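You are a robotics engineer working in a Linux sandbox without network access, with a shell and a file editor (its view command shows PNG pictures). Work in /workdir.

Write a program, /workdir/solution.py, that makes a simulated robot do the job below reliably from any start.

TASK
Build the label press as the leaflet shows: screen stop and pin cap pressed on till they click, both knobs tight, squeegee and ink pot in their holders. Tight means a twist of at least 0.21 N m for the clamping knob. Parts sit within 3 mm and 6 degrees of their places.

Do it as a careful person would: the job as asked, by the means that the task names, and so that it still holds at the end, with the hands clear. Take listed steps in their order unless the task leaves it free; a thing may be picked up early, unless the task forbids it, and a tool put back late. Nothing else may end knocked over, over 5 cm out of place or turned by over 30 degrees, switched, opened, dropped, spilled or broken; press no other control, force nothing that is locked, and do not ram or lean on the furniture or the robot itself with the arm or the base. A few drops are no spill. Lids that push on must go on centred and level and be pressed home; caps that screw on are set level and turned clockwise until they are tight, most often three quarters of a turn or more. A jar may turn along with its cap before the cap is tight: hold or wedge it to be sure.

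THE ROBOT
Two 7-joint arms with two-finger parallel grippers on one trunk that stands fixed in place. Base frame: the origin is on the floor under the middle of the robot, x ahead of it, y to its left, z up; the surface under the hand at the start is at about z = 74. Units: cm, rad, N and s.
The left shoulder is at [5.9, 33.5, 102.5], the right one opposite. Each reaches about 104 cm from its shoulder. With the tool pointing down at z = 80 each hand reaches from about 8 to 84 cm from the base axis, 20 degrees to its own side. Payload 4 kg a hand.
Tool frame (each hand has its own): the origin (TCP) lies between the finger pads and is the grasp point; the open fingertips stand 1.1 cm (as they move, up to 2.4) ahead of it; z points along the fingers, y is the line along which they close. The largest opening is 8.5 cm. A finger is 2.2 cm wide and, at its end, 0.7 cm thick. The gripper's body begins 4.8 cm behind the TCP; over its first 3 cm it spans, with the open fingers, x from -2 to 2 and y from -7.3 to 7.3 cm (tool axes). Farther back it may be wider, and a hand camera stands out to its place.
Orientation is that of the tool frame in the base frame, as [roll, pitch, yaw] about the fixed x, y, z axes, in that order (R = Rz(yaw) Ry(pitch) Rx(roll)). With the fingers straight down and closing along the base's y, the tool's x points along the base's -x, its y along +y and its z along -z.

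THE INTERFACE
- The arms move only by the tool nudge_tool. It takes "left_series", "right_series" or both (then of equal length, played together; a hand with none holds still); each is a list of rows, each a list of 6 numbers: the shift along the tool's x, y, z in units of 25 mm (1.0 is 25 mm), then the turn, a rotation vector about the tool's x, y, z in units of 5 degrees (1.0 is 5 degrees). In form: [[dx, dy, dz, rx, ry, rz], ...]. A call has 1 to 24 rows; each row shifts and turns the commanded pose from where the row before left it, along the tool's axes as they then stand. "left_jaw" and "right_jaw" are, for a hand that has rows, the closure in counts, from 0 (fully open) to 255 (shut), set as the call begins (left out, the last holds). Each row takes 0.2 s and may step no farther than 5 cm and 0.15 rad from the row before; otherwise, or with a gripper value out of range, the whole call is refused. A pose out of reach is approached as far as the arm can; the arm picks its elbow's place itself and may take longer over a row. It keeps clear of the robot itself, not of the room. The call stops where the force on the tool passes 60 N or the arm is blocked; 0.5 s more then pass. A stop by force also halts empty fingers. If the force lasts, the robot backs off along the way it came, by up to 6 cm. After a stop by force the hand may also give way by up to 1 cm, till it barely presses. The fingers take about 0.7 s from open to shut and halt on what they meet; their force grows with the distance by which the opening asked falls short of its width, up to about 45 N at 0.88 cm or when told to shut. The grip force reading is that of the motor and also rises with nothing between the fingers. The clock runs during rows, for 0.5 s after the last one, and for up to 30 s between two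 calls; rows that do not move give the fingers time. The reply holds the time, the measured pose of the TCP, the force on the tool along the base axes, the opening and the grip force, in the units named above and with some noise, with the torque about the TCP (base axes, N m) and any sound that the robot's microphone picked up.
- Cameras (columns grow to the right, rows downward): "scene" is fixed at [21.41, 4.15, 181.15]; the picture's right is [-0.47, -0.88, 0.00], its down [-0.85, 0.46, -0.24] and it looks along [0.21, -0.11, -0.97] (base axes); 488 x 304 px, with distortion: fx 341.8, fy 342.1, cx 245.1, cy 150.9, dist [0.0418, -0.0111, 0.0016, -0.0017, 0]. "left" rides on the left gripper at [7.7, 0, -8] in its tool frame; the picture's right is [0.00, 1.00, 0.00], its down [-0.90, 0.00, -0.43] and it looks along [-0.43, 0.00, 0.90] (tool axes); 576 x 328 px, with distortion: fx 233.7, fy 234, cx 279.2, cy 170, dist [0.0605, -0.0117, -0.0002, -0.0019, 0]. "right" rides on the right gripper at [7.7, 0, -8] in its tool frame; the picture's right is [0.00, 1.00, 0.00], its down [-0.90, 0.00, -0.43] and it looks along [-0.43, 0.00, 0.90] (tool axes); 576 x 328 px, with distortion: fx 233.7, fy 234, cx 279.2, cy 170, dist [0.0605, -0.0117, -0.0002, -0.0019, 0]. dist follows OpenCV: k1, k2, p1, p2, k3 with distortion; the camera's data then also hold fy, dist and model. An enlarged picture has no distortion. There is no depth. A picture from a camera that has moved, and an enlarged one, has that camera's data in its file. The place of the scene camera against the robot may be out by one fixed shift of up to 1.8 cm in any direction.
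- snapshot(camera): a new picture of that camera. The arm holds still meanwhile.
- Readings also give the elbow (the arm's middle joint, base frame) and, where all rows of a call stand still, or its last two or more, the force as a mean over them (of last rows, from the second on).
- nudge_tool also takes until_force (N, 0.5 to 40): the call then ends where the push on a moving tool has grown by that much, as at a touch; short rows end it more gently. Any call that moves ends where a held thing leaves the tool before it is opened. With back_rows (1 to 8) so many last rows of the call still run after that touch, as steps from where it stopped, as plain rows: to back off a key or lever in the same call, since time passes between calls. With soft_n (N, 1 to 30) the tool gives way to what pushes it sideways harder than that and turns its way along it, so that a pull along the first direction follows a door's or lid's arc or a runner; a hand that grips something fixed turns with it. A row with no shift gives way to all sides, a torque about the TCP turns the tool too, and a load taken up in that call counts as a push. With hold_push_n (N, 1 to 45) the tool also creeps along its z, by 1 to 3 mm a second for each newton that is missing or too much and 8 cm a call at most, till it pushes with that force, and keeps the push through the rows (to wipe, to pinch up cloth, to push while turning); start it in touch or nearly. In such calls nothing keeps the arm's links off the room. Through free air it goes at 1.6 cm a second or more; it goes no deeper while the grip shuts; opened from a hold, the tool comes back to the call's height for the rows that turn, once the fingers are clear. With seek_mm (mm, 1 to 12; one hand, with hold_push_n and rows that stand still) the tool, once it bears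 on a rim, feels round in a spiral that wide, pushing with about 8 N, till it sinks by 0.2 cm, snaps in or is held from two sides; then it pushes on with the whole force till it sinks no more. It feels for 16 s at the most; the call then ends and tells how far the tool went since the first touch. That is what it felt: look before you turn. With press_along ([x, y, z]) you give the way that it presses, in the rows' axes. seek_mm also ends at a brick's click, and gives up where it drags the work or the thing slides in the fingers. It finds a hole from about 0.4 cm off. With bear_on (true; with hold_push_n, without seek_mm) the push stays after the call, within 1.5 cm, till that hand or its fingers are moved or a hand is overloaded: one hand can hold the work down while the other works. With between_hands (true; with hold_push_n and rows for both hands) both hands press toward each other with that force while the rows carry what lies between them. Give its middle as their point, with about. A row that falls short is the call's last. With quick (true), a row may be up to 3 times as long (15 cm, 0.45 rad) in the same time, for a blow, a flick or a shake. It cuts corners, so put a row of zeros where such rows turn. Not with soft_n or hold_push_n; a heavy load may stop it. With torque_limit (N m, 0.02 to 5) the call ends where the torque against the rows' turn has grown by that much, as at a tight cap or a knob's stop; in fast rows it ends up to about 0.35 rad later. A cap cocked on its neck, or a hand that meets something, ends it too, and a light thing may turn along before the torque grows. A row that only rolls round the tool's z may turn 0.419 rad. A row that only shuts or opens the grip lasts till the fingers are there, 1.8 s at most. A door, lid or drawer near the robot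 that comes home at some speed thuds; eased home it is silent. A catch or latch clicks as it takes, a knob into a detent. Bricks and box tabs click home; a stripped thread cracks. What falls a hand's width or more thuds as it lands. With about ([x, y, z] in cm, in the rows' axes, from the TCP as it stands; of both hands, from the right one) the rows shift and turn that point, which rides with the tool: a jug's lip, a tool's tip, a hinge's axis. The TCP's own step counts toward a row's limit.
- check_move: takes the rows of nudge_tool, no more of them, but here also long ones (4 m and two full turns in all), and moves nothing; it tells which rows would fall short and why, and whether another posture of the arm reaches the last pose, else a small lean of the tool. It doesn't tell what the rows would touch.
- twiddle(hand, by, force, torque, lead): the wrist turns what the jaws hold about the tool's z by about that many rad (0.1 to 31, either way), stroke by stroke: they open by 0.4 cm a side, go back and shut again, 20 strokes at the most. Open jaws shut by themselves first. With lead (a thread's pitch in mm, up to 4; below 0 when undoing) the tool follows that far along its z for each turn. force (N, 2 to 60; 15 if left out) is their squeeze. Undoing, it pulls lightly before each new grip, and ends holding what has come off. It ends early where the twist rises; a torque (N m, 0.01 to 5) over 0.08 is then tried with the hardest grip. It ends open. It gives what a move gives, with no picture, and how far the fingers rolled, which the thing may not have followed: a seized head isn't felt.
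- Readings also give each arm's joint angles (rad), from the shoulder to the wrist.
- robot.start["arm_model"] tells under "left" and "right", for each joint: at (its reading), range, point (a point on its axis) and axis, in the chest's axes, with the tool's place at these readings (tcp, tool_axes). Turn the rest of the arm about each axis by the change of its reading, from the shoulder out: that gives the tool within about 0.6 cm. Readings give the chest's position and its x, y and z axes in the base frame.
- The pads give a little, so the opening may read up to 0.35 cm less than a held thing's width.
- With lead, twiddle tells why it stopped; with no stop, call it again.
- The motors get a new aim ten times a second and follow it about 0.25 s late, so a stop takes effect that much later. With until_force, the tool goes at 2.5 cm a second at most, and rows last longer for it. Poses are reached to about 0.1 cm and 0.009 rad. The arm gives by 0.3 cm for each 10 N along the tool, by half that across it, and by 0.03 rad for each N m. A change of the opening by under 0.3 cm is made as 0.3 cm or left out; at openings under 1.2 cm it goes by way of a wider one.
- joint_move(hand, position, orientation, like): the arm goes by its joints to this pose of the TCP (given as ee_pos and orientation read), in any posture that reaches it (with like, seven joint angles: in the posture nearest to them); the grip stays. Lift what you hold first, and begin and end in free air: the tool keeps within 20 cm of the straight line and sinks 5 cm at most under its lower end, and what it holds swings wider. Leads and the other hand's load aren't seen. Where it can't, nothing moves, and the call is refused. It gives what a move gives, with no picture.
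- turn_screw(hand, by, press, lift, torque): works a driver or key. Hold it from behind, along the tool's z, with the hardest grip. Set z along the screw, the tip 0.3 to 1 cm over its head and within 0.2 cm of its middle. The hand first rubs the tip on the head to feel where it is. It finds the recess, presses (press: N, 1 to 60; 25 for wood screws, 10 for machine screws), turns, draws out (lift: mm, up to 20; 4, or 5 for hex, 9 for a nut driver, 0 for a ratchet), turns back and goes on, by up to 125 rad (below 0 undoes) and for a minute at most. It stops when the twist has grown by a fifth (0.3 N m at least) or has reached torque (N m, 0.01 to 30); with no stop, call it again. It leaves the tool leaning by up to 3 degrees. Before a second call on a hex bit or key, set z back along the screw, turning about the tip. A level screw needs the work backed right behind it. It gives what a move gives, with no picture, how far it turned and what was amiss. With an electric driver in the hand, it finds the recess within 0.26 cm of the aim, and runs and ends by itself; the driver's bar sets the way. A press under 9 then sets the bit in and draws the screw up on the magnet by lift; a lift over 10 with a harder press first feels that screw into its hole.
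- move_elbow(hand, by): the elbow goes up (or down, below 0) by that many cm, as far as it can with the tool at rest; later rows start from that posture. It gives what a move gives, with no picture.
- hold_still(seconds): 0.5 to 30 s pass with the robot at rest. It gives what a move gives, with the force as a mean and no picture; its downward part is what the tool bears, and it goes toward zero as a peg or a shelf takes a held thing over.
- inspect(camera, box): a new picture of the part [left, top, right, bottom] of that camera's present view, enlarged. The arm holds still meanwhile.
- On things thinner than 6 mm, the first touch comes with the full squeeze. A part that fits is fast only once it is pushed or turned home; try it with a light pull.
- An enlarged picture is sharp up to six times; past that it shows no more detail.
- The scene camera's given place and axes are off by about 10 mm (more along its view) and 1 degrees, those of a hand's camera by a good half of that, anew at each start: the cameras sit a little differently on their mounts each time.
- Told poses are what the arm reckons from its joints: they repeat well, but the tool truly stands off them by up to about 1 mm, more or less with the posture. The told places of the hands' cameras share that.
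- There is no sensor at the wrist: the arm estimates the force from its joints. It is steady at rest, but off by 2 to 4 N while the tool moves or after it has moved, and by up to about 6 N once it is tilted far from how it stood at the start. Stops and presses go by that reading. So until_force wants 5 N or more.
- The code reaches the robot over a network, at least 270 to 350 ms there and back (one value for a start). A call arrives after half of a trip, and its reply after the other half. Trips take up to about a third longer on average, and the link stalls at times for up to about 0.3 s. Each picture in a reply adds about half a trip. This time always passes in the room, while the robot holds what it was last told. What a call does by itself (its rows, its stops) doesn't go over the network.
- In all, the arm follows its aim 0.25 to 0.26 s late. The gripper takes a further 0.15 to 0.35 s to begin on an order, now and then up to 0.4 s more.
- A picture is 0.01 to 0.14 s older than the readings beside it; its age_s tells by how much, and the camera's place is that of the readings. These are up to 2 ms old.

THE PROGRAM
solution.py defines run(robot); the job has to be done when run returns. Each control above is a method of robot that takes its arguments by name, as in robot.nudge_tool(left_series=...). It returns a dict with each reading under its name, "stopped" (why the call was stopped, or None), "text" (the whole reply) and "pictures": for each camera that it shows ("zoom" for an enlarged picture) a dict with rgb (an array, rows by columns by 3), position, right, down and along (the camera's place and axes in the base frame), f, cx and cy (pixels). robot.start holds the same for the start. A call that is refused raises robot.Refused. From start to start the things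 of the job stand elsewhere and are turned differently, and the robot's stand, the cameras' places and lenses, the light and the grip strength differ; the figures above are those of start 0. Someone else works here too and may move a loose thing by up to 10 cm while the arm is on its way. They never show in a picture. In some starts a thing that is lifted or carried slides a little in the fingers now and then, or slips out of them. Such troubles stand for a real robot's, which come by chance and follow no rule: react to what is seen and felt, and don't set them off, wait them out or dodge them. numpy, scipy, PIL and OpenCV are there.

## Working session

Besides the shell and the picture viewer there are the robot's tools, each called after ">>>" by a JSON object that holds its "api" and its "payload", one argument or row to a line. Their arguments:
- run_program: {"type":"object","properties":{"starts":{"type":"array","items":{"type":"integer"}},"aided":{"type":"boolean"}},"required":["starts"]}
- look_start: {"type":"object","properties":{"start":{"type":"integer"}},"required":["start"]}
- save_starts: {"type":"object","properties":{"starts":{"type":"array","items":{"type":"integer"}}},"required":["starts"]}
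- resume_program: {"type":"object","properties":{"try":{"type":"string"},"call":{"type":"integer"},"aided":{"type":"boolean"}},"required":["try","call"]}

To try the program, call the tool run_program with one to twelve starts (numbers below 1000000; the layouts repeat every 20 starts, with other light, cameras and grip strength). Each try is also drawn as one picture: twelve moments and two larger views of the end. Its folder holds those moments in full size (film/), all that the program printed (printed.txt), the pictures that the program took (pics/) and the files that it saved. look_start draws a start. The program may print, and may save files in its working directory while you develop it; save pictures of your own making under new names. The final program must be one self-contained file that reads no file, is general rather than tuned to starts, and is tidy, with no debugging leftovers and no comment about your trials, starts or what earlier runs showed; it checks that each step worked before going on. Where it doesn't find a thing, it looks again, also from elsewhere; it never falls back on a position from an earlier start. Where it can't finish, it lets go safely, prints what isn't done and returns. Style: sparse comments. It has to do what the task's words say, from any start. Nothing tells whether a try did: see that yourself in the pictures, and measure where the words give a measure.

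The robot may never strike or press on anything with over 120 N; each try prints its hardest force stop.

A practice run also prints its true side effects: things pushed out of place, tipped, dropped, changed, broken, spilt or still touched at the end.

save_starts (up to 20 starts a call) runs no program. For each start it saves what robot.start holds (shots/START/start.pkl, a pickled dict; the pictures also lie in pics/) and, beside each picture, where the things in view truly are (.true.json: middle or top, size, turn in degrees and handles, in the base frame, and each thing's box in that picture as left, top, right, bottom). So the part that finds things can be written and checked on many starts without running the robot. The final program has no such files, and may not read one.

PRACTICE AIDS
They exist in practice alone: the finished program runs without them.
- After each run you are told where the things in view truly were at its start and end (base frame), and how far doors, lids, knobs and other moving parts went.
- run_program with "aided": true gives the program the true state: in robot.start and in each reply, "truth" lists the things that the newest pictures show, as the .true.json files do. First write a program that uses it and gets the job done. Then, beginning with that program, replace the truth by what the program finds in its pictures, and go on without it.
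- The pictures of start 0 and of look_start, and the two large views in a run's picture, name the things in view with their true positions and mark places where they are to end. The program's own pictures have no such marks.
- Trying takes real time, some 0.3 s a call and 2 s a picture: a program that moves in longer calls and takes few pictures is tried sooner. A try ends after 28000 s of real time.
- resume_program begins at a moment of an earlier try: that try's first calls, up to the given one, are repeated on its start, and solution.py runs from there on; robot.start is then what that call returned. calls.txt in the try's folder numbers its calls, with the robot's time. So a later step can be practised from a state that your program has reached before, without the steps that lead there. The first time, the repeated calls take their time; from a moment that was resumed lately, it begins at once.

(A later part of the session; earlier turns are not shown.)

```bash
cd /workdir && cat src/f_scene.py src/g_move.py
```

```text
# ---------------------------------------------------------------- knowing the table

SPOTS = {"right": [(54, -20), (54, -55), (30, -58), (30, -20)], "left": [(54, 15), (30, 18)]}
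MORE_SPOTS = {"right": [(42, -38), (68, -40), (45, -76), (22, -40), (66, -14)], "left": [(42, 0), (68, 8), (44, 36), (22, 2), (22, 36)]}


class Scene:
    """The robot, and what it knows of the things on the table."""

    def __init__(self, robot):
        self.robot, self.state = robot, dict(robot.start)
        self.hands = self.left, self.right = Hand(self, "left"), Hand(self, "right")
        self.things, self.hints, self.upset, self.bans = [], [], set(), {}
        self.base = self.top = self.cells = None
        self.level, self.snaps, self.surveyed = TABLE, 0, False

    def call(self, name, **arguments):
        reply = getattr(self.robot, name)(**arguments)
        self.state.update(reply)
        self.snaps += "snap" in str(reply.get("heard"))
        return reply

    def other(self, hand):
        return self.left if hand is self.right else self.right

    def clearance(self, P, limit, skip=()):
        limit = min(limit, P[:, 2].min() - self.level)
        low, high = P.min(0), P.max(0)
        for shape, T in self.bodies(skip):
            mid = apply(T, shape.mid)
            if norm(mid - np.clip(mid, low, high)) < shape.radius + limit:
                limit = shape.distance(apply(inv(T), P), limit)
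        return limit

    def bodies(self, skip=()):
        """Every known shape with its pose."""
        lying = [(thing.shape, thing.T) for thing in self.things if thing not in skip]
        return lying + [(hand.held.shape, hand.T @ hand.grip) for hand in self.hands if hand.held and hand.held not in skip]

    def near(self, point, reach, skip=()):
        return [(shape, T) for shape, T in self.bodies(skip) if norm(apply(T, shape.mid) - point) < reach + shape.radius]

    def free_spots(self, thing, most=9):
        size = thing.shape.radius
        room = cv2.distanceTransform(np.uint8((GRID[..., :2] @ self.top[:, :2].T + self.top[:, 2]).max(2) < -1), cv2.DIST_L2, 3)
        for other in self.things:
            if other is not thing:
                outline = ConvexHull(other.corners[:, :2]).equations
                room = np.minimum(room, (GRID[..., :2] @ outline[:, :2].T + outline[:, 2]).max(2))
        reach = [abs(np.linalg.norm(GRID[..., :2] - hand.arm.shoulder[:2], axis=2) - 50) for hand in self.hands]
        merit = np.where(room > size + 2, np.minimum(room - size, 7) - 0.15 * np.maximum(*reach) - np.clip(np.minimum(*reach) - 12, 0, None), -99)
        spots = []
        while len(spots) < most and merit.max() > -15:
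            spots.append(GRID[np.unravel_index(merit.argmax(), merit.shape)][:2])
            merit[np.linalg.norm(GRID[..., :2] - spots[-1], axis=2) < 11] = -99
        return spots

    def make_way(self, hand):
        self.park(self.other(hand))

    def park(self, hand):
        if not hand.parked:
            hand.travel(frame([34, hand.side * 60, 106], rot(Z * rad(180 + hand.side * 40)) @ DOWN), alone=False)
            hand.parked = True

    def view_from(self, hand, poses, costs, alone=True, jaw=OPEN, margin=2.0, ahead=None):
        """Goes to the easiest of these poses that works, and from which the tool can move by ahead."""
        costs = hand.arm.ease(poses)[0] + costs
        other, reach = self.other(hand).hull(), np.zeros(3) if ahead is None else 2 * ahead
        clear = (poses[k] for k in costs.argsort()[:np.isfinite(costs).sum()]
                 if self.clearance(hand.skin(poses[k], jaw), margin, [hand.held]) >= margin
                 and (alone or other.query(hand.skin(shifted(poses[k], reach), jaw), distance_upper_bound=6)[0].min() > 4))
        for T in itertools.islice(clear, 5 if alone else 14):
            try:
                if alone:
                    self.make_way(hand)
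                if hand.can_reach(T):
                    hand.travel(T, None if hand.held else jaw, [] if ahead is None else [shifted(T, ahead)], alone)
                    return True
            except Dropped:
                raise
            except Trouble:
                continue
        return False

    def look_at(self, hand, spot, distance, swerve=0.0):
        point = np.array([*spot[:2], self.level])
        out = math.atan2(*(point - hand.arm.shoulder)[1::-1])
        ways = list(itertools.product((swerve, out + swerve), np.radians([0, 10, 20, 30, 40, -10, -20, -30])))
        return self.view_from(hand, [hand.looking(point, distance, *way) for way in ways],
                              np.array([2 * abs(tilt) + 0.2 * abs(azimuth - swerve) for azimuth, tilt in ways]))

    def nearest_hand(self, point):
        return min(self.hands, key=lambda hand: norm(point[:2] - hand.arm.shoulder[:2]))

    def survey(self):
        """Finds the base and the leaflet, tunes both cameras on the base, then finds the parts."""
        views, found = [], None
        for spots in (SPOTS, MORE_SPOTS):
            for hand in (self.left, self.right):
                mine = [hand.picture() for spot in spots[hand.name] if self.look_at(hand, spot, 42)]
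                if hand.tint is None:
                    hand.tint = table_tint([hand.first, *mine])
                for view in mine:
                    view.tint = hand.tint
                views += mine
            found = max(filter(None, map(find_base, views)), key=lambda fit: fit.support * fit.count, default=None)
            if found and found.support > 0.3:
                break
        else:
            raise Trouble("the base is not to be seen")
        self.base = Thing(BASE, frame([*found.T[:2, 3], TABLE], rot(Z * heading(found.T))))
        self.chart(views)
        right, left = self.tune(self.right), self.tune(self.left)
        self.base.T = nudged(right, gap(right, left) / 2)
        self.level = self.base.T[2, 3]
        self.right.usual, self.left.usual = gap(right, self.base.T)[:3], gap(left, self.base.T)[:3]
        self.chart(views)
        for hand in (self.left, self.right):
            for spot in SPOTS[hand.name]:
                if self.look_at(hand, spot, 42):
                    self.observe(hand)
        self.follow_hints()
        self.surveyed = True

    def chart(self, views):
        cells = survey_map(views)
        self.top = ConvexHull(GRID[cv2.erode(np.uint8(cells > 0), np.ones((3, 3))) > 0][:, :2]).equations - (0, 0, 1)
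        leaflet = find_leaflet(cells, views)
        self.things = [self.base] + ([] if leaflet is None else [Thing(LEAFLET, leaflet)])

    def tune(self, hand):
        """Learns how the camera sits on the hand, from views of the base from several sides."""
        point = apply(self.base.T, (0, 0, 1))
        out = math.atan2(*(point - hand.arm.shoulder)[1::-1])
        views = []
        for distance, azimuth, tilt, roll in ((32, 0, 10, -80), (24, -75, 26, 0), (30, 0, 50, 0), (22, 0, 15, 0), (24, 75, 26, 0), (32, 0, 10, 80)):
            leans = [(k, lean) for k in (1, 0.8, 0.6) for lean in (0, 12, 24, -12, -24)]
            poses = [frame(point, rot(rot(Z * out) @ Y * -rad(lean))) @ frame(-point)
                     @ hand.looking(point, distance, out + k * rad(azimuth), rad(tilt), k * rad(roll)) for k, lean in leans]
            if self.view_from(hand, poses, np.array([4 * (1 - k) + abs(lean) / 20 for k, lean in leans])):
                views.append(hand.picture(self.base.corners, 0.5))
        fit = calibrate(BASE.shape, self.base.T, views) if len(views) > 2 else None
        note("tune", hand.name, len(views), fit and (round(fit.support, 2), gap(self.base.T, fit.T).round(3), fit.sigma[6:].round(3)), hand.fix[:3, 3].round(2))  #dev
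        if fit is None or fit.support < 0.35:
            raise Trouble(f"the {hand.name} camera can't be tuned on the base")
        self.base.T = frame(fit.T[:3, 3], rot(Z * heading(fit.T)))
        return self.base.T

    def move_base(self, T):
        move = T @ inv(self.base.T)
        for thing in self.things:
            if thing.fitted or thing is self.base:
                thing.T = move @ thing.T

    def find_base_again(self):
        was = self.base.T
        for hand in sorted(self.hands, key=lambda hand: norm((was[:3, 3] - hand.arm.shoulder)[:2])):
            for swerve in (0, 0.9):
                if self.look_at(hand, self.base.mid, 44, swerve):
                    view = hand.picture()
                    found = find_base(view, self.fitted())
                    if found and found.support > 0.25:
                        self.move_base(frame([*found.T[:2, 3], self.level], rot(Z * heading(found.T))))
                        fit = settle(BASE.shape, self.base.T, [hand.picture(self.base.corners, 1)], FLAT, (span(1), span(1), [0]),
                                     self.bodies([self.base]))
                        note("base again", gap(was, fit.T).round(2), round(fit.support, 2))  #dev
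                        if fit.support > 0.3:
                            return self.move_base(frame([*fit.T[:2, 3], self.level], rot(Z * heading(fit.T))))
                        self.move_base(was)

    def fitted(self):
        """The shape of the base with all that is on it."""
        shape = Shape()
        for thing in self.things:
            if thing.fitted or thing is self.base:
                shape.add(thing.shape, inv(self.base.T) @ thing.T)
        return Kind("press", shape.done())

    def levels_at(self, point):
        x, y, _ = abs(apply(inv(self.base.T), point))
        outside = max(x - 11.5, y - 13.3)
        return [self.level] * int(outside > -3) + [self.level + PLATE] * int(outside < 3)

    def sought(self):
        """The kinds that an unknown patch may be."""
        kinds = [kind for kind in PARTS if sum(t.kind is kind and t.fitted for t in self.things) < kind.count]
        known = {thing.kind for thing in self.things}
        return kinds + [STAND] * (STAND not in known) + [CRADLE, FULL_CRADLE] * (CRADLE not in known)

    def add(self, thing, view):
        if thing.kind is FULL_CRADLE:
            parts = [Thing(CRADLE, thing.T), Thing(PIN, thing.T @ PIN_IN_CRADLE)]
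            parts[1].quality, parts[1].cradled = thing.quality, True
        else:
            parts = [thing]
        if thing.kind is CAP:
            thing.T = mouth_first(thing.T, view)
        note("found", thing.name, thing.mid.round(2), round(math.degrees(heading(thing.T))), thing.T[2, :3].round(2), round(thing.quality, 2))  #dev
        self.things += parts
        return parts

    def observe(self, hand, reach=38.0):
        """Forgets things that have gone from their places in this view, and looks closely at what is new."""
        view = hand.picture()
        centre = view.on_level((view.w / 2, view.h / 2), self.level)
        canvas = Canvas(view, centre, 8, top=self.top)
        for thing in list(self.things):
            if thing.kind.pinches and not thing.fitted and norm(thing.mid - centre) < reach:
                clear = view.open_to(apply(thing.T, thing.shape.P[::9]), self.near(thing.mid, 12, [thing])).mean()
                if clear > 0.75 and canvas.judge(thing.shape, thing.T)[0] < -0.1:
                    note("gone", thing.name)  #dev
                    self.forget(thing)
        for shape, T in self.bodies():
            canvas.cover(shape, T, 3)
        rim = cv2.dilate(np.uint8(~Canvas(view, centre, 8).free), np.ones((9, 9)), borderValue=1) > 0
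        for blob in canvas.blobs(self.level):
            outline = canvas.footprint(blob, self.level + 1)
            spot = outline.mean(0)
            if norm(spot - centre) > reach or np.ptp(outline, axis=0).max() > 40 or not (blob & canvas.free).any():
                continue
            found = [] if (blob & rim).any() else self.study(hand, outline)
            for thing in found:
                canvas.cover(thing.shape, thing.T, 3)
            if not found:
                self.hints.append(spot)

    def study(self, hand, outline):
        """Names the things within this outline, from an enlarged picture."""
        spot, found = outline.mean(0), []
        view = hand.picture(outline, 2.5)
        canvas = Canvas(view, spot, 7, self.bodies(), self.top)
        area = np.zeros(canvas.free.shape, np.uint8)
        cv2.fillConvexPoly(area, cv2.convexHull(np.int32(canvas.view.pixels(outline))), 1)
        area = cv2.dilate(area, np.ones((7, 7))) > 0
        for _ in range(3):
            patch = np.any([blob & area for blob in canvas.blobs(self.level, 0.8)] + [area & False], 0)
            thing = canvas.identify(self.sought(), patch, self.levels_at(spot), self.upset, self.near(spot, 10))
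            if thing is None or self.clearance(apply(thing.T, thing.shape.P[::3]), 0) < -0.45:
                break
            found += self.add(thing, view)
            canvas.cover(thing.shape, thing.T, 3)
        return found

    def forget(self, thing):
        self.things.remove(thing)
        self.hints.append(thing.mid)

    def loose(self, kind):
        return sorted((t for t in self.things if t.kind is kind and not t.fitted), key=lambda t: -t.quality)

    def follow_hints(self, kind=None):
        """Looks at the places where something unknown showed, till the kind is found."""
        seen = []
        while self.hints and len(seen) < 8 and not (kind and self.loose(kind)):
            spot = self.hints.pop()
            explained = not kind and self.clearance(np.array([[*spot[:2], self.level + 1.2]]), 1.1) < 1.1
            if not explained and all(norm((spot - other)[:2]) > 6 for other in seen):
                seen.append(spot)
                hand = self.nearest_hand(spot)
                note("hint", spot.round(1))  #dev
                if self.look_at(hand, spot, 34):
                    self.observe(hand, 24)

    def locate(self, kind):
        """A loose thing of this kind. Looks for one if none is known."""
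        self.follow_hints(kind)
        for spots, distance, swerve in ((SPOTS, 42, 0), (MORE_SPOTS, 36, 0), (SPOTS, 36, 0.9), (MORE_SPOTS, 36, -0.9)):
            for hand in self.hands:
                for spot in spots[hand.name]:
                    if self.loose(kind):
                        return self.loose(kind)[0]
                    if self.look_at(hand, spot, distance, swerve):
                        self.observe(hand)
            self.follow_hints(kind)
            self.upset.add(kind)
        if not self.loose(kind):
            raise Lost(f"the {kind.name} is not to be found")
        return self.loose(kind)[0]


# ---------------------------------------------------------------- taking things and setting them down

IN_HAND = np.array([0.12, 0.05, 0.08, 0.012, 0.03, 0.012])


class Handler(Scene):
    def relook(self, hand, thing):
        """Refits a loose thing from close by, and tells whether it is still there."""
        view, shape = hand.picture(thing.corners, 2.0), thing.shape
        others = self.near(thing.mid, 10, [thing])
        canvas = Canvas(view, thing.mid, 7, top=self.top)
        level = (thing.kind.alike[:, :3, :3] @ thing.kind.rests[0][2, :3] @ thing.T[2, :3]).max() > 0.999
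        prior = FLAT if level or thing.cradled else LYING
        step = np.clip(0.3 / shape.radius, 0.02, 0.1)
        fits = [refine(shape, T, [view], prior, others=others)
                for T in (thing.T, snap(shape, thing.T, view, 0.8, turns=(-step, 0, step), density=9, others=others, level=True))]
        colours = [canvas.judge(shape, fit.T)[0] for fit in fits]
        fit, colour = max(zip(fits, colours), key=lambda pair: 2 * pair[0].support + pair[1])
        note("relook", thing.name, gap(thing.T, fit.T).round(2), round(fit.support, 2), round(colour, 2))  #dev
        if fit.support < 0.2 or fit.support + 0.5 * colour < 0.42:
            return False
        thing.T = mouth_first(fit.T, view) if thing.kind is CAP else fit.T
        return True

    def pick(self, planner, plan):
        thing, hand = planner.thing, plan.hand
        before = thing.T
        hand.travel(shifted(before @ plan.grasp, Z * HOVER), OPEN, [before @ plan.grasp])
        if not self.relook(hand, thing):
            self.forget(thing)
            self.observe(hand, 24)
            raise Moved(f"the {thing.name} is no longer where it lay")
        tool = thing.T @ plan.grasp
        spares = [s for s in (2.4, 1.6, 0.9) if all(planner.room(shifted(tool, Z * h), plan.width + s, 0.05 * s) for h in (0, 1.5, 3.5))]
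        if not spares or norm(gap(before, thing.T)[3:]) > 0.3:
            raise Moved(f"the {thing.name} lies otherwise than was thought")
        hand.check(hand.line(shifted(tool, Z * (thing.corners[:, 2].max() + 4 - tool[2, 3])), jaw=plan.width + spares[0], rest=2))
        reply = hand.line(tool, until_force=9)
        if reply["stopped"] or not hand.at(tool, 0.35):
            hand.line(shifted(hand.T, Z * HOVER))
            raise Trouble(f"the fingers met something on their way to the {thing.name}")
        hand.set_jaw(0)
        if not -0.65 < hand.opening - plan.width < 0.35:
            hand.set_jaw(plan.width + spares[0])
            hand.line(shifted(hand.T, Z * HOVER))
            self.forget(thing)
            raise Trouble(f"the fingers missed the {thing.name}")
        self.things.remove(thing)
        hand.held, hand.grip, hand.width, thing.cradled = thing, inv(plan.grasp), hand.opening, False
        hand.check(hand.line(shifted(hand.T, Z * 2), step=1))
        hand.check(hand.line(shifted(hand.T, Z * (HOVER - 2)), step=2.5))
        self.regard(hand, [hand.picture(hand.load, 1.0)])

    def regard(self, hand, views):
        """Finds how the held thing sits in the fingers. The hand's own view comes last."""
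        hand.check()
        shape, tool = hand.held.shape, views[-1].tool
        T = tool @ hand.grip
        about = tool @ frame([0, 0, fingertip(hand.width) - 0.8])
        others = self.near(apply(T, shape.mid), 4, [hand.held]) + views[-1].screens * (len(views) > 1)
        step = min(0.05, 0.2 / shape.radius)
        slides = np.array(list(itertools.product(span(1.2, 0.15), span(1.05, 0.15) + 0.45, span(9 * step, step))))
        poses = about @ np.array([frame([x, 0, z], rot(Y * a)) for x, z, a in slides]) @ inv(about) @ T
        slid = best_of(shape, poses, T, views, others, 11, 0.05 * np.linalg.norm(slides * (1, 1, 4), axis=1))
        fits = [refine(shape, T, views, IN_HAND, FINE + FINE[-3:], others, about=about),
                refine(shape, slid, views, IN_HAND * (1.5, 1, 1.5, 1, 1.5, 1), FINE + FINE[-3:], others, about=about)]
        canvas = Canvas(views[-1], about[:3, 3], 8)
        merits = [fit.support + 0.3 * canvas.judge(shape, fit.T)[0] - 0.1 * norm(gap(T, fit.T)[:3]) for fit in fits]
        note("regard", hand.held.name, *[(gap(np.eye(4), inv(about) @ f.T @ inv(T) @ about).round(2), round(f.support, 2), round(m, 2)) for f, m in zip(fits, merits)])  #dev
        # One camera tells little of depth, so a slide counts only where it shows across the view.
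        shift = max(np.ptp([view.pixels(apply(fit.T, shape.P[::7])) for fit in fits], axis=0).max() * norm(view.eye - about[:3, 3]) / view.f
                    for view in views)
        fit = fits[int(merits[1] > merits[0] + 0.04 and shift > 0.12)]
        hand.grip = inv(tool) @ fit.T
        return fit

    def let_go(self, hand, spare, away=Z * HOVER):
        """Opens the fingers and draws them away. The thing is known where it was left."""
        thing, hand.held = hand.held, None
        thing.T = hand.T @ hand.grip
        hand.set_jaw(hand.width + 0.25 + spare)
        self.things.append(thing)
        hand.line(shifted(hand.T, unit(away) * 2), step=1)
        hand.line(shifted(hand.T, away - unit(away) * 2), step=2.5)
        return thing

    def set_down(self, hand, target):
        tool = target @ inv(hand.grip)
        hand.travel(shifted(tool, Z * 3), then=[tool])
        self.regard(hand, [hand.picture(hand.load, 1.0)])
        tool = target @ inv(hand.grip)
        hand.check(hand.line(shifted(tool, Z * 1.0), step=2))
        hand.push(shifted(tool, -Z * 0.15), 6)
        thing = self.let_go(hand, 0.9)
        thing.T = frame([*thing.T[:2, 3], target[2, 3]], target[:3, :3])

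    def fetch(self, kind, way, finishers):
        """Takes a part, regripping it on the table where need be, so that it can go along the way."""
        for _ in range(8):
            planner = Planner(self, self.locate(kind))
            plan = planner.plan(way, finishers)
            try:
                self.pick(planner, plan)
                if plan.final:
                    return plan
                self.set_down(plan.hand, plan.target)
            except Moved as trouble:
                print(trouble)
            except Trouble:
                self.shun(plan)
                raise
        raise Trouble(f"the {kind.name} could not be taken")

    def shun(self, plan):
        """Makes this grasp, and those near it, less welcome from now on."""
        kind, hand, j = plan.key
        G = grasps_of(kind)[0]
        for k in np.flatnonzero(np.trace(G[:, :3, :3] @ G[j, :3, :3].T, axis1=1, axis2=2) > 2.85):
            self.bans[kind, hand, k] = self.bans.get((kind, hand, k), 0) + 1.5

    def unload(self, hand):
        """Leaves the hand empty and clear of the work."""
        if hand.held and abs(hand.opening - hand.width) < 0.45:
            hand.line(shifted(hand.T, Z * 4), step=1, until_force=15)
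            planner = Planner(self, hand.held)
            hand.held.T = hand.T @ hand.grip
            for target in planner.refuges(hand)[:3]:
                try:
                    return self.set_down(hand, target)
                except Dropped:
                    break
                except Trouble:
                    continue
            else:
                hand.push(shifted(hand.T, -Z * (hand.load[:, 2].min() - self.level)), 6)
                self.upset.add(hand.held.kind)
                self.forget(self.let_go(hand, 0.9))
        if hand.held:
            self.upset.add(hand.held.kind)
            self.hints.append(hand.load.mean(0))
            hand.held = None
```

```bash
cd /workdir && cat src/h_job.py
```

```text
# ---------------------------------------------------------------- the job

class Seat:
    """A part's place on the base, the way that it goes in and how deep. A free part may stand at any turn."""

    def __init__(self, kind, place, depth, way=-Z, on_head=False, free=False, drop=0.0):
        self.kind, self.place, self.depth, self.way = kind, frame(place), depth, way
        self.on_head, self.free, self.drop = on_head, free, drop
        self.thing, self.done = None, False


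HEAD_PLACE = frame((0, HINGE_Y, 5.3))


def seats():
    return [Seat(STOP, (0, -10.7, PLATE), 1.6, free=True), Seat(POST, (0, -3.2, PLATE), 1.8), Seat(PLATEN, (0, -3.2, 3.8), 1.0),
            *(Seat(BLOCK, (x, HINGE_Y, PLATE), 1.8) for x in (-5.35, 5.35)), Seat(HEAD, HEAD_PLACE[:3, 3], 2.9),
            Seat(PIN, (-6.22, HINGE_Y, HINGE_Z), 13.65, X, free=True), Seat(CAP, (6.25, HINGE_Y, HINGE_Z), 1.3, -X, free=True),
            Seat(SCREEN, (0, -1.6, 6.1), 2.6, on_head=True), Seat(BAR, (0, 7, 6.5), 2.2, on_head=True, drop=0.5),
            *(Seat(KNOB, (x, 7, 7.6), 1.1, on_head=True, free=True, drop=0.45) for x in (-3, 3)),
            Seat(POT, (8.9, -5, PLATE), 1.2, free=True), Seat(SQUEEGEE, (-9.3, -5, PLATE), 3.0)]


class Job(Handler):
    def __init__(self, robot):
        super().__init__(robot)
        self.seats, self.tried = seats(), None

    def seat(self, kind):
        return next(seat for seat in self.seats if seat.kind is kind)

    def part(self, kind):
        return self.seat(kind).thing

    def goal(self, seat, near=None):
        """Where the part belongs; of the poses that are alike, the one nearest to near."""
        T = (self.part(HEAD).T @ inv(HEAD_PLACE) if seat.on_head else self.base.T) @ seat.place
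        if near is None:
            return T
        T = max(T @ seat.kind.alike, key=lambda P: np.trace(P[:3, :3].T @ near[:3, :3]))
        if seat.free:
            axis = np.abs(seat.way)
            T = T @ spin(axis * (rotvec(T[:3, :3].T @ near[:3, :3]) @ axis))
        return T

    def way(self, seat):
        return self.base.T[:3, :3] @ seat.way

    def register(self, hand, views):
        """Corrects the hand's pose by the look of the base, so that both are known in the same terms."""
        prior = np.array([0.2, 0.2, 0.1, 0.005, 0.005, 0.01])
        fit = settle(BASE.shape, self.base.T, views, prior, (span(0.6), span(0.6), span(0.15, 0.15)), self.bodies([self.base]),
                     frame(views[0].eye))
        note("register", gap(self.base.T, fit.T).round(3), round(fit.support, 2), round(fit.count))  #dev
        if fit.count < 60:
            return
        if fit.support < (0.28 if fit.count > 250 else 0.18):
            raise Shifted("the base is not where it was")
        move = self.base.T @ inv(fit.T)
        hand.offset = move @ hand.offset
        for view in views:
            view.told = move @ view.told
        if fit.support > 0.45 and fit.count > 300:
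            hand.usual = hand.usual + (apply(hand.offset, self.base.mid) - self.base.mid - hand.usual) * (0.3, 0.3, 0)

    def follow_head(self, views):
        """The head has some play on its blocks, and what lies on it goes along."""
        head = self.part(HEAD)
        prior = np.array([0.2, 0.15, 0.03, 0.005, 0.005, 0.01])
        home = self.base.T @ HEAD_PLACE
        fit = settle(head.shape, nudged(home, gap(home, head.T) * (1, 1, 0, 0, 0, 0.5)), views, prior, (span(0.4), span(0.3), [0]),
                     self.near(head.mid, 12, [head, self.base]))
        note("head", gap(HEAD_PLACE, inv(self.base.T) @ fit.T).round(3), round(fit.support, 2), round(fit.count))  #dev
        if fit.count > 60 and fit.support > 0.3:
            move = nudged(home, gap(home, fit.T) * (1, 1, 0, 0, 0, 1)) @ inv(head.T)
            for thing in [head] + [seat.thing for seat in self.seats if seat.on_head and seat.thing]:
                thing.T = move @ thing.T

    def look(self, hand, seat, points, margin=1.5):
        """The whole view and an enlargement of these points, in the base's terms."""
        views = [hand.picture(), hand.picture(points, margin)]
        self.register(hand, views)
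        if seat.on_head:
            self.follow_head(views)
        return views

    def aim(self, hand, seat, back):
        """The tool's pose that holds the part so far before its place."""
        return shifted(self.goal(seat, hand.T @ hand.grip), -self.way(seat) * back) @ inv(hand.grip)

    def short(self, hand, seat):
        """How far the held part still has to go."""
        short = (self.goal(seat) - hand.T @ hand.grip)[:3, 3] @ self.way(seat)
        note("short", round(short, 2))  #dev
        return short

    def hands_toward(self, way):
        """The hands that can work from this side of the base without crossing the other."""
        return [hand for hand in self.hands if hand.side * way[1] > -0.4]

    def present(self, seat):
        """Brings a part before its seat."""
        goal, way = self.goal(seat), self.way(seat)
        backs = seat.depth + 2, seat.depth / 2 + 0.5, seat.drop
        plan = self.fetch(seat.kind, [shifted(goal, -way * backs[0] + Z * 3), *(shifted(goal, -way * back) for back in backs)],
                          self.hands_toward(-way))
        hand = plan.hand
        home = plan.target @ inv(hand.grip)
        stops = [shifted(home, -way * (backs[0] - seat.drop))]
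        if seat.kind is PIN:
            # From where the pin sets out, its hand's camera does not see the base.
            stops = [shifted(home, Z * 4.5 - way * 2), shifted(stops[0], Z * 3), stops[0]]
        self.tried = plan
        hand.travel(stops[0], then=[*stops[1:], home])
        if stops[1:]:
            self.look(hand, seat, self.base.corners)
            for T in stops[1:]:
                hand.check(hand.line(T))
        return hand

    def line_up(self, hand, seat, helper=None):
        for _ in range(4):
            points = np.r_[hand.load, hand.load + self.way(seat) * 3]
            self.regard(hand, [self.look(eye, seat, points, 1.0)[1] for eye in (helper, hand) if eye])
            tool = self.aim(hand, seat, seat.depth + 0.7)
            off = apply(tool @ hand.grip, seat.kind.shape.corners) - hand.load
            note("line up", gap(hand.T @ hand.grip, tool @ hand.grip).round(3))  #dev
            if norm(gap(hand.T, tool)[3:]) > 0.6:
                raise Trouble(f"the {seat.kind.name} has turned in the fingers")
            hand.check(hand.line(tool, 1.0))
            if np.linalg.norm(off, axis=1).max() < 0.3:
                return

    def advance(self, hand, seat, back, force):
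        """Pushes the part on till it is so far before its place, feeling for the hole where it sticks."""
        for seek in (3, 4, None):
            hand.push(self.aim(hand, seat, back - 0.12), force)
            if self.short(hand, seat) < back + 0.22:
                return True
            if seek is None:
                return False
            hand.bear(self.way(seat), force + 3, seek_mm=seek)
            if self.short(hand, seat) < back + 0.26:
                return True
            hand.offset = shifted(hand.offset, self.aside(hand, seat))

    def aside(self, hand, seat):
        """The shift across the way that would put the held part on its line."""
        d, way = (self.goal(seat) - hand.T @ hand.grip)[:3, 3], self.way(seat)
        return d - way * (d @ way)

    def draw_back(self, hand, seat):
        hand.line(shifted(hand.T, -self.way(seat) * max(0.5, seat.depth + 2 - self.short(hand, seat))), 1.0, until_force=25)
        hand.check()

    def insert(self, hand, seat, helper=None, force=9):
        for _ in range(3):
            self.line_up(hand, seat, helper)
            if self.advance(hand, seat, seat.drop, force):
                return
            self.draw_back(hand, seat)
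        raise Trouble(f"the {seat.kind.name} does not go in")

    def release(self, hand, seat):
        thing = hand.held
        self.let_go(hand, 0.6)
        thing.T, thing.fitted, seat.thing = self.goal(seat, thing.T), True, thing

    def examine(self, seat, views, within):
        """Whether the pictures show the part in its place: True, False, or None where they don't tell."""
        thing = seat.thing
        others = self.near(thing.mid, 10, [thing])
        back = -np.arange(0, min(seat.depth, 3) + 0.3, 0.12)
        reach = [span(0.24, 0.12) if k == 0 else k * back for k in (self.way(seat) @ thing.T[:3, :3]).round()]
        turns = [spin(Z * a) for a in np.radians(range(0, 72, 8))] if seat.kind is KNOB else [np.eye(4)]
        fit = settle(thing.shape, thing.T, views, np.array([0.12, 0.12, 0.15, 0.02, 0.02, 0.03]), reach, others, turns=turns)
        canvas = Canvas(views[-1], thing.mid, 8)
        canvas.free &= canvas.shows(thing.shape, thing.T, others)
        colour, shown, _ = canvas.judge(thing.shape, thing.T)
        off = gap(inv(self.base.T) @ self.goal(seat, fit.T), inv(self.base.T) @ fit.T)
        note("examine", thing.name, off.round(3), round(fit.support, 2), round(fit.count), round(colour, 2), round(shown, 1))  #dev
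        if fit.count > 40 and fit.support > 0.3:
            if seat.kind in (SCREEN, BAR, KNOB) and norm(off[:3]) < 0.5:
                thing.T = nudged(thing.T, gap(thing.T, fit.T) * (1, 1, 0, 0, 0, 1))
            return norm(off[:3]) < within and norm(off[3:]) < 0.1
        return None if shown < 1 or colour > 0 else False

    def confirm(self, hand, seat, within=0.45):
        """Looks at a part that has been let go. One that is not in its place counts as loose again."""
        verdicts = []
        if hand:
            hand.set_jaw(OPEN)
            verdicts.append(self.examine(seat, self.look(hand, seat, seat.thing.corners), within))
        hand = hand or self.nearest_hand(seat.thing.mid)
        for swerve in (0.8, -0.8, 0.0):
            if not any(verdicts) and self.look_at(hand, seat.thing.mid, 27, swerve):
                verdicts.append(self.examine(seat, self.look(hand, seat, seat.thing.corners), within))
        if not any(verdicts) and verdicts.count(False) > 1:
            self.forget(seat.thing)
            self.upset.add(seat.kind)
            seat.thing = None
            raise Trouble(f"the {seat.kind.name} is not in its place")

    def poke(self, hand, point, way, alone=True):
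        """Brings the shut fingers 2 cm before the point, ready to push it along the way."""
        tips = np.array([(x, y, fingertip(0)) for x in (-1.1, 1.1) for y in (-0.7, 0.7)])
        poses, costs = [], []
        for yaw, lean, roll in itertools.product(np.radians(range(0, 360, 30)), np.radians([0, 20, 40, 60]), (0, math.pi)):
            R = rot(Z * (heading(self.base.T) + yaw)) @ rot(-Y * lean) @ DOWN @ rot(Z * roll)
            reach = tips @ R.T @ way
            if R[:, 2] @ way > -0.01 and abs(R[:, 1] @ way) < 0.6:
                poses.append(frame(point - way * 2 - R @ tips[reach > reach.max() - 0.05].mean(0), R))
                costs.append(2 * abs(R[:, 1] @ way) + abs(lean - (0.35 if abs(way[2]) < 0.5 else 0)))
        if not self.view_from(hand, poses, np.array(costs), alone, 0.0, 0.3, way * 3):
            raise Trouble("the fingers can't get there to push")

    def watch(self, hand, point, axis):
        """Brings the hand's camera to a low view of the point, across the axis."""
        across = math.atan2(axis[1], axis[0]) + math.pi / 2
        ways = list(itertools.product((22, 30), (0, math.pi), np.radians([0, -25, 25, -45, 45]), np.radians([65, 55, 45]), np.radians([0, 90, 180, 270])))
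        poses = [hand.looking(point, distance, across + side + swerve, tilt, roll) for distance, side, swerve, tilt, roll in ways]
        costs = [distance / 30 + 1.5 * abs(swerve) + 2 * (1.2 - tilt) for distance, _, swerve, tilt, _ in ways]
        return self.view_from(hand, poses, np.array(costs), False)

    def fit_plain(self, seat):
        hand = self.present(seat)
        self.insert(hand, seat)
        self.release(hand, seat)
        return hand

    def holds_fast(self, hand, seat):
        """Tries the held part with a light pull."""
        start = hand.T
        hand.push(shifted(start, -self.way(seat) * 0.9), 7)
        fast = (start - hand.T)[:3, 3] @ self.way(seat) < 0.55
        hand.push(start, 12)
        return fast

    def fit_stop(self, seat):
        hand, snaps = self.present(seat), self.snaps
        self.insert(hand, seat)
        for force in (22, 32, 42):
            if self.snaps == snaps:
                hand.bear(-Z, force, 6)
        hand.bear(-Z, 1.5, 5)
        self.short(hand, seat)  #dev
        if self.snaps == snaps and not self.holds_fast(hand, seat):
            raise Trouble("the screen stop does not click")
        self.release(hand, seat)
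        return hand

    def fit_pin(self, seat):
        way, hand = self.way(seat), self.present(seat)
        helper = self.other(hand)
        self.insert(hand, seat, helper if self.watch(helper, self.goal(seat)[:3, 3] - way * 4, way) else None, 12)
        self.park(helper)
        self.release(hand, seat)
        return hand

    def squeeze(self, hands, way, by, **options):
        """Moves the two hands toward each other, the first along the way, each by so much."""
        n = max(1, round(abs(by) / 0.05)) if by > 0 else 3
        rows = [[[*(sign * way @ hand.T[:3, :3] * by / n / 2.5).tolist(), 0, 0, 0]] * n for hand, sign in zip(hands, (1, -1))]
        self.call("nudge_tool", **{f"{hand.name}_series": series for hand, series in zip(hands, rows)}, **options)
        for hand in hands:
            hand.reckon([])
        return np.mean([-sign * way @ hand.reading("force") for hand, sign in zip(hands, (1, -1))])

    def fit_cap(self, seat):
        way, hand = self.way(seat), self.present(seat)
        backer, pin, snaps = self.other(hand), self.part(PIN), self.snaps
        self.poke(backer, apply(pin.T, (-1.9, 0, 0)), -way, False)
        backer.line(shifted(backer.T, -way * 1.95), 0.25, until_force=7)
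        try:
            self.insert(hand, seat)
            gone = force = 0
            while self.snaps == snaps and force < 38 and gone < 2.5:
                force, gone = self.squeeze((hand, backer), way, 0.4), gone + 0.4
                note("squeeze", round(force, 1))  #dev
            self.short(hand, seat)  #dev
            if gone:
                self.squeeze((hand, backer), way, -gone)
        finally:
            backer.line(shifted(backer.T, way * 2.5), 1.0)
        self.park(backer)
        if self.snaps == snaps and not self.holds_fast(hand, seat):
            self.draw_back(hand, seat)
            raise Trouble("the pin cap does not click")
        hand.push(self.aim(hand, seat, 0), 10)
        self.short(hand, seat)  #dev
        self.release(hand, seat)
        return hand

    def fit_screen(self, seat):
        hand = self.present(seat)
        self.insert(hand, seat)
        square = self.base.T @ seat.place
        square[2, 3] = (hand.T @ hand.grip)[2, 3]
        hand.push(square @ inv(hand.grip), 7)
        self.release(hand, seat)
        return hand

    def fit_knob(self, seat):
        hand = self.present(seat)
        self.insert(hand, seat, force=6)
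        self.twiddle(hand, 6)
        self.release(hand, seat)
        return hand

    def twiddle(self, hand, angle):
        reply = self.call("twiddle", hand=hand.name, by=angle, torque=0.35, lead=0.8)
        hand.reckon([])
        return reply

    def stand_over(self, tools, rise):
        """Brings a hand to the easiest of these poses, but so much higher."""
        for hand in sorted(self.hands, key=lambda hand: (hand.parked, norm((tools[0][:3, 3] - hand.arm.shoulder)[:2]))):
            costs = np.array([0 if hand.parked else 0.2 * norm(gap(hand.T, T)[3:]) for T in tools])
            if self.view_from(hand, [shifted(T, Z * rise) for T in tools], costs, ahead=-Z * rise):
                return hand
        raise Trouble("neither hand can get over the press")

    def is_tight(self, hand):
        """Whether the knob between the open fingers withstands a twist well over the one that counts as tight."""
        for limit, turn in ((0.45, 0.3), (0.3, 0.6)):
            hand.set_jaw(0)
            if hand.opening < 2.2:
                raise Trouble("the knob is not between the fingers")
            stopped = hand.play([[0, 0, 0, 0, 0, turn]] * round(3.6 / turn), torque_limit=limit)["stopped"]
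            hand.set_jaw(4.6)
            if "torque" in str(stopped):
                return True
        return False

    def tighten(self, seat):
        grasps = [frame((0, 0, 3.6), rot(Z * yaw) @ DOWN) for yaw in np.radians(range(0, 360, 15))]
        hand = self.stand_over([self.goal(seat) @ G for G in grasps], 5)
        grasp = min(grasps, key=lambda G: norm(gap(self.goal(seat) @ G, hand.T)[3:]))
        self.look(hand, seat, self.part(HEAD).corners)
        tool, rolled = self.goal(seat) @ grasp, 0
        hand.check(hand.line(shifted(tool, Z * 2.5), jaw=4.8, rest=2))
        for _ in range(7):
            hand.check(hand.line(tool, 1.0, until_force=12))
            reply = self.twiddle(hand, 16)
            rolled += reply.get("fingers rolled", 12)
            if reply["stopped"] or rolled > 45:
                hand.check(hand.line(tool, 1.0, jaw=4.6, until_force=12))
                if self.is_tight(hand):
                    hand.line(shifted(hand.T, Z * HOVER), 2.5)
                    return hand
        raise Trouble("the knob does not get tight")

    def square_up(self, seat):
        """The hinge has play. A pinch on the screen's side, where that belongs, brings it to the middle."""
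        place, screen = self.base.T @ seat.place, seat.thing
        grasps = [frame((x, y, 0.45 + fingertip(1.6)), rot(Z * yaw) @ DOWN)
                  for x in (5.2, -5.2) for y in (-0.5, -3) for yaw in (math.pi / 2, -math.pi / 2)]
        planner, lead = Planner(self, screen), 0.0
        grasps = [G for G in grasps if planner.room(place @ G, 3.0, 0.2)]
        for attempt in range(4):
            hand = self.stand_over([place @ G for G in grasps], 9)
            views = self.look(hand, seat, screen.corners, 0.5)
            fit = settle(screen.shape, place, views, np.array([0.3, 0.3, 0.05, 0.02, 0.01, 0.05]), (span(0.7), span(0.3), [0]),
                         self.bodies([screen]), turns=[spin(Z * a) for a in span(0.06, 0.015)])
            off = (inv(place) @ fit.T)[0, 3]
            note("square", gap(np.eye(4), inv(place) @ fit.T).round(3), round(fit.support, 2), round(fit.count))  #dev
            if fit.support > 0.25:
                screen.T = nudged(place, gap(place, fit.T) * (1, 1, 0, 0, 0, 1))
            if fit.support < 0.25 or abs(off) < (0.12, 0.15, 0.18, 0.28)[attempt]:
                return
            if attempt < 3:
                lead = np.clip(lead - off * (0.7 if attempt else 0.2), -0.3, 0.3)
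                tool = place @ frame((lead, 0, 0)) @ min(grasps, key=lambda G: norm(gap(shifted(place @ G, Z * 9), hand.T)))
                hand.check(hand.line(shifted(tool, Z * 2.5), jaw=3.4, rest=2))
                hand.check(hand.line(tool, 1.0, until_force=9))
                hand.set_jaw(0)
                hand.set_jaw(3.0)
                hand.line(shifted(hand.T, Z * 4), 2)
        raise Trouble("the screen stays off its middle")

    def fit(self, seat):
        steps = {STOP: self.fit_stop, PIN: self.fit_pin, CAP: self.fit_cap, SCREEN: self.fit_screen, KNOB: self.fit_knob}
        if seat.thing is None:
            self.confirm(steps.get(seat.kind, self.fit_plain)(seat), seat, 0.85 if seat.kind is KNOB else 0.45)
        elif seat.kind is not KNOB:
            self.confirm(None, seat)
        if seat.kind is KNOB:
            self.confirm(self.tighten(seat), seat)
            if all(other.done for other in self.seats if other.kind is KNOB and other is not seat):
                self.square_up(self.seat(SCREEN))

    def recover(self, trouble):
        if self.tried:
            self.shun(self.tried)
        self.tried = None
        for hand in self.hands:
            self.unload(hand)
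        if isinstance(trouble, Shifted):
            self.find_base_again()

    def persist(self, step, *arguments):
        """Tries a step till it works, clearing up between the tries."""
        trouble = None
        for _ in range(7):
            checkpoint(self)  #dev
            try:
                if trouble:
                    self.recover(trouble)
                self.tried = None
                return step(*arguments)
            except Lost:
                raise
            except (Trouble, self.robot.Refused, ValueError, IndexError, np.linalg.LinAlgError, cv2.error) as new:
                print(new)
                note(_tb.format_exc()) if not isinstance(new, Trouble) else None  #dev
                trouble = new
        raise trouble

    def build(self):
        if not self.surveyed:
            self.persist(self.survey)
        for seat in self.seats:
            if not seat.done:
                self.persist(self.fit, seat)
                seat.done = True

    def stand_clear(self):
        for step, hand in itertools.product((self.unload, self.park), self.hands):
            try:
                step(hand)
            except (Trouble, self.robot.Refused) as trouble:
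                print(trouble)


def run(robot):
    job = Job(robot)
    try:
        job.build()
    except Exception as trouble:
        print("Stopping:", trouble)
        note(_tb.format_exc())  #dev
    job.stand_clear()
    left = [seat.kind.name for seat in job.seats if not seat.done]
    print("Not done: " + ", ".join(left) if left else "The press is built.")
```

```bash
cd /workdir && cat dev/rec.py dev/env.py dev/t_id2.py dev/truth.py; cat /tmp/ed.py /tmp/v.py; cat tr.sh seg.sh; ls runs | tail -20; df -h . | tail -1
```

```text
# ---- development recorder
import pickle as _pickle, time as _time, traceback as _tb
np.set_printoptions(precision=3,suppress=True,linewidth=200)
_trace=open('trace.txt','w'); _job=[None]; _rec=[None]
import re as _re
def note(*a):
    print(_re.sub(r' +',' ',_re.sub(r'np.float(64|32)\(([^)]*)\)|array',r'\2',' '.join(map(str,a)))),file=_trace,flush=True)
class Rec:
    def __init__(s,robot):
        s._r=robot; s.start=robot.start; s.Refused=robot.Refused; s.log=[('start',{},s._strip(robot.start))]; s.n=0; s.t0=_time.time(); s.wait=0; s.now=robot.start['t']; s.marks={}
    def _strip(s,rep):
        rep=dict(rep)
        rep['pictures']={c:{**p,'rgb':cv2.imencode('.png',p['rgb'])[1]} for c,p in rep.get('pictures',{}).items()}
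        return rep
    def __getattr__(s,name):
        f=getattr(s._r,name)
        def g(**kw):
            t=_time.time()
            try: rep=f(**kw)
            except s.Refused as e:
                s.log.append((name,kw,str(e))); note('   # REFUSED',name,e); raise
            s.wait+=_time.time()-t
            s.n+=1; s.log.append((name,kw,s._strip(rep))); s.now=rep.get('t',s.now)
            show(s.n,name,kw,rep)
            j=_job[0]
            if j is not None and name in('inspect','snapshot'):
                s.marks[len(s.log)-1]=dict(n=s.n,things=[(t.name,t.T.copy(),t.fitted) for t in j.things],fix={h.name:h.fix.copy() for h in j.hands},tint={h.name:h.tint for h in j.hands},offset={h.name:h.offset.copy() for h in j.hands},held={h.name:(h.held.name,h.grip.copy()) for h in j.hands if h.held},mount={h.name:h.mount for h in j.hands},level=j.level,top=j.top)
            return rep
        return g
    def save(s):
        _pickle.dump(s.log,open('log.pkl','wb')); _pickle.dump(s.marks,open('marks.pkl','wb')); print('# real %.0f s, waiting %.0f s; robot %.0f s'%(_time.time()-s.t0,s.wait,s.now))
def show(n,name,kw,rep):
    if name=='check_move':
        if 'short' in rep['text']: note('   #',n,'check',rep['text'][:260])
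        return
    if name in('inspect','snapshot'): note('   #',n,name[:4],kw.get('camera'),kw.get('box','')); return
    hs=[h for h in('left','right') if h+'_series' in kw or kw.get('hand')==h]
    o={k:(np.round(v,2).tolist() if not isinstance(v,(str,bool)) else v) for k,v in kw.items() if 'series' not in k and k not in('hand','like','position','orientation')}
    known=('t:','left_','right_','chest','left joints','right joints')
    extra=[l for l in rep['text'].split('\n') if not l.startswith(known)]
    extra=[_re.sub(r'; the commanded pose now lies.*','',_re.sub(r'(left|right) joints allow.*','',l)).replace('the force on the tool changed by as much as was asked','TOUCH') for l in extra]
    note('   #',n,rep['t'],name[:5],*[f"{h[0]}{len(kw.get(h+'_series',[]))} {rep[h+'_ee_pos']} F{rep[h+'_force']} w{rep[h+'_opening']}" for h in hs],o or '',' | '.join(extra)[:400])
import os as _os
_named={}
def _names(robot):
    d={'robot':robot}
    for k,v in list(globals().items()):
        if isinstance(v,Kind): d['K'+k]=v; d['S'+k]=v.shape
        if isinstance(v,type) and v.__module__==Kind.__module__: d['C'+v.__name__]=v
    return d
class _P(_pickle.Pickler):
    def persistent_id(s,o): return s.ids.get(id(o))
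class _U(_pickle.Unpickler):
    def persistent_load(s,k): return s.names[k]
def checkpoint(job):
    r=_rec[0]; note('CHECKPOINT',r.n)
    with open('state_%d.pkl'%r.n,'wb') as f:
        p=_P(f); p.ids={id(v):k for k,v in _names(job.robot).items()}
        firsts=[h.first for h in job.hands]
        for h in job.hands: h.first=None
        p.dump(job)
        for h,v in zip(job.hands,firsts): h.first=v
def _peek(robot,path):
    u=_U(open(path,'rb')); u.names=_names(robot); return u.load()
def _load(robot,path):
    u=_U(open(path,'rb')); u.names=_names(robot); job=u.load(); job.state.update(robot.start); _job[0]=job
    
    for h in job.hands: h.mean=h.told; h.usual=getattr(h,'usual',np.zeros(3))
    job.snaps=getattr(job,'snaps',0); job.surveyed=getattr(job,'surveyed',True)
    fresh=seats()
    for a,b in zip(fresh,job.seats): a.thing=b.thing; a.done=getattr(b,"done",b.thing is not None)
    job.seats=fresh
    _rec[0].n=int(path.split('_')[-1][:-4]); return job
_print=print
def print(*a,**k):
    _print(*a,**k)
    if 'file' not in k: _print('PRINT',*a,file=_trace,flush=True)
_init=Scene.__init__
def _init2(s,robot):
    _init(s,robot); _job[0]=s
Scene.__init__=_init2
_run=run
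def run(robot):
    r=_rec[0]=Rec(robot)
    global Job,real
    if 'RESUME' in globals() and robot.start['t']>0:
        import glob
        def fits(f):
            try: j=_peek(r,f)
            except Exception: return False
            return all(norm(np.subtract(j.state[k],robot.start[k]))<0.08 for k in('left_ee_pos','right_ee_pos')) and abs(j.state['t']-robot.start['t'])<8
        path=next(f for f in sorted(glob.glob('/workdir/runs/*/state_*.pkl'),reverse=True) if fits(f)); note('RESUMED',path)
        job=_load(r,path); real=Job; Job=lambda robot:job
        if 'AFTER' in globals(): AFTER(job)
    try: _run(r)
    except Exception: print(_tb.format_exc())
    finally: r.save()
import glob as _g
note=lambda *a:None
for _f in sorted(_g.glob('/workdir/src/*.py')): exec(compile(open(_f).read(),_f,'exec'))
for _f in ('tools','data'): exec(compile(open(f'/workdir/dev/{_f}.py').read(),_f,'exec'))
np.set_printoptions(precision=3,suppress=True,linewidth=170)
exec(open('dev/env.py').read()); exec(open('dev/truth.py').read())
from multiprocessing import Pool
ONLY=[NAMES[n] for n in NAMES if any(a in n for a in sys.argv[2].split(','))] if len(sys.argv)>2 else None
def one(d):
    R=Run(d); k=int(d.split('start')[1]); L=layout(k); out=[]
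    ns=[]
    for l in R.trace:
        if l.startswith('plan'): break
        p=l.split()
        if l.startswith('tune left'): ns=[]
        if len(p)>2 and p[2]=='insp': ns.append(int(p[1]))
    for n in ns:
        if n not in R.by: continue
        v=R.view(n); c=v.on_level((v.w/2,v.h/2),75.5)
        kind,at,t=min(L,key=lambda x:norm((x[1]-c)[:2]))
        if norm((at-c)[:2])>4 or kind in(BASE,LEAFLET) or (ONLY and kind not in ONLY): continue
        if any(norm(apply(T,kk.shape.mid)-at)<1.5 for kk,T,f in v.things): continue
        bodies=[(kk.shape,T) for kk,T,f in v.things]; lv=v.mark['level']
        cv=Canvas(v,at,7,bodies,v.mark['top'])
        r=kind.shape.radius+0.5
        area=np.zeros(cv.free.shape,np.uint8); cv2.fillConvexPoly(area,cv2.convexHull(np.int32(cv.view.pixels(at+np.c_[circle(r,16),np.zeros(16)]))),1); area=area>0
        patch=np.any([b&area for b in cv.blobs(lv,0.8)]+[area&False],0)
        rows=[]
        global note
        note=lambda *a: rows.append(a[1:]) if a[0]=='cand' else None
        th=cv.identify([*PARTS,STAND,CRADLE,FULL_CRADLE],patch,[lv],PARTS if 'U' in sys.argv[1] else (),[b for b in bodies if norm(apply(b[1],b[0].mid)-at)<10+b[0].radius])
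        want=FULL_CRADLE if kind is PIN else kind
        good=[x for x in rows if x[0]==want.name and norm((x[1]-at)[:2])<0.7 and abs(x[1][2]-at[2])<0.35+0.5*(kind is PIN)]
        bad=[x for x in rows if not any(x is g for g in good) and (x[0]!=want.name or abs(x[1][2]-at[2])>0.35+0.5*(kind is PIN))]
        g=max(good,key=lambda x:x[2],default=None); b=max(bad,key=lambda x:x[2],default=None)
        ok=th is not None and th.kind is want and norm((th.mid-at)[:2])<0.7 and abs(th.mid[2]-at[2])<0.35+0.5*(kind is PIN)
        out.append((d,n,want.name,ok,th and th.name,g and g[2:],b and (b[0],*b[2:])))
    return out
if __name__=='__main__':
    ds=[os.path.basename(d) for d in sorted(glob.glob('runs/*_start*')) if os.path.exists(d+'/marks.pkl') and os.path.exists(d+'/trace.txt') and int(d[5:8])>=8 and 'tune left' in open(d+'/trace.txt').read()] if (os:=__import__('os')) else 0
    res=sum(Pool(2).map(one,ds,1),[]); pickle.dump(res,open('/tmp/id2.pkl','wb'))
    f=lambda t: t and ' '.join(x if isinstance(x,str) else '%.2f'%x for x in t)
    for r in res:
        if not r[3] or (r[6] and r[5] and r[6][1]>0.8*r[5][0]): print(r[0],r[1],r[2],r[3],'->',r[4],'| good',f(r[5]),'| rival',f(r[6]))
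    print(sum(r[3] for r in res),'of',len(res))
    for name in sorted({r[2] for r in res}):
        G=np.array([r[5] for r in res if r[2]==name and r[5]])
        if len(G): print('%-18s n%3d colour %s support %s share %s'%(name,len(G),*[np.percentile(G[:,i],[0,10,50]).round(2) for i in(1,2,3)]))
import json
NAMES={'press base':BASE,'platen post':POST,'label platen':PLATEN,'hinge block':BLOCK,'press head':HEAD,'hinge pin':PIN,'printing screen':SCREEN,'clamp bar':BAR,'squeegee':SQUEEGEE,'white ink pot':POT,'pin cap':CAP,'screen stop':STOP,'clamping knob':KNOB,'leaflet':LEAFLET}
def layout(k):
    out={}
    for f in glob.glob(f'/workdir/shots/{k%20}/pics/*.true.json'):
        for t in json.load(open(f))['things']:
            out[t['name'],tuple(t['centre'])]=t
    return [(NAMES.get(n,n),np.array(c),t) for (n,c),t in out.items()]
def sub(f,a,b,n=1):
    f='/workdir/'+f; s=open(f).read(); assert s.count(a)>=1,(f,a); open(f,'w').write(s.replace(a,b) if n==0 else s.replace(a,b,n))
def between(f,a,b,new):
    f='/workdir/'+f; s=open(f).read(); i=s.index(a); j=s.index(b,i+1) if b else len(s); open(f,'w').write(s[:i]+new+s[j:])
exec(open('dev/env.py').read())
R=Run(sys.argv[1]); ns=[int(a) for a in sys.argv[4:]]
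if not ns or ns[0]<0: ns=sorted(R.by)[ns[0]:]
save('a.png',[overlay(R.view(n),float(sys.argv[3]),1.2) for n in ns],int(sys.argv[2]),1,[str(n) for n in ns])
#!/bin/bash
# tr.sh run [grep -v pattern]
cat /workdir/runs/$1*/trace.txt | grep -v "insp \|snap \(left\|right\)\|check \(left\|right\)" | cut -c1-${2:-260}
#!/bin/bash
# seg.sh run 'from-regex' 'to-regex' [width]
./tr.sh $1 ${4:-200} | awk -v a="$2" -v b="$3" '$0~a&&!d{f=1} f&&$0~b&&$0!~a{f=0;d=1} f' | grep -v "joint\|move_"
012_start45
013_start45
014_start45
015_start45
016_start45
017_start45
018_start45
019_start45
020_start100
020_start101
020_start102
020_start103
020_start104
020_start105
020_start106
020_start107
020_start108
020_start109
020_start110
020_start111
/dev/vda        252G  3.8G   78G   5% /
```

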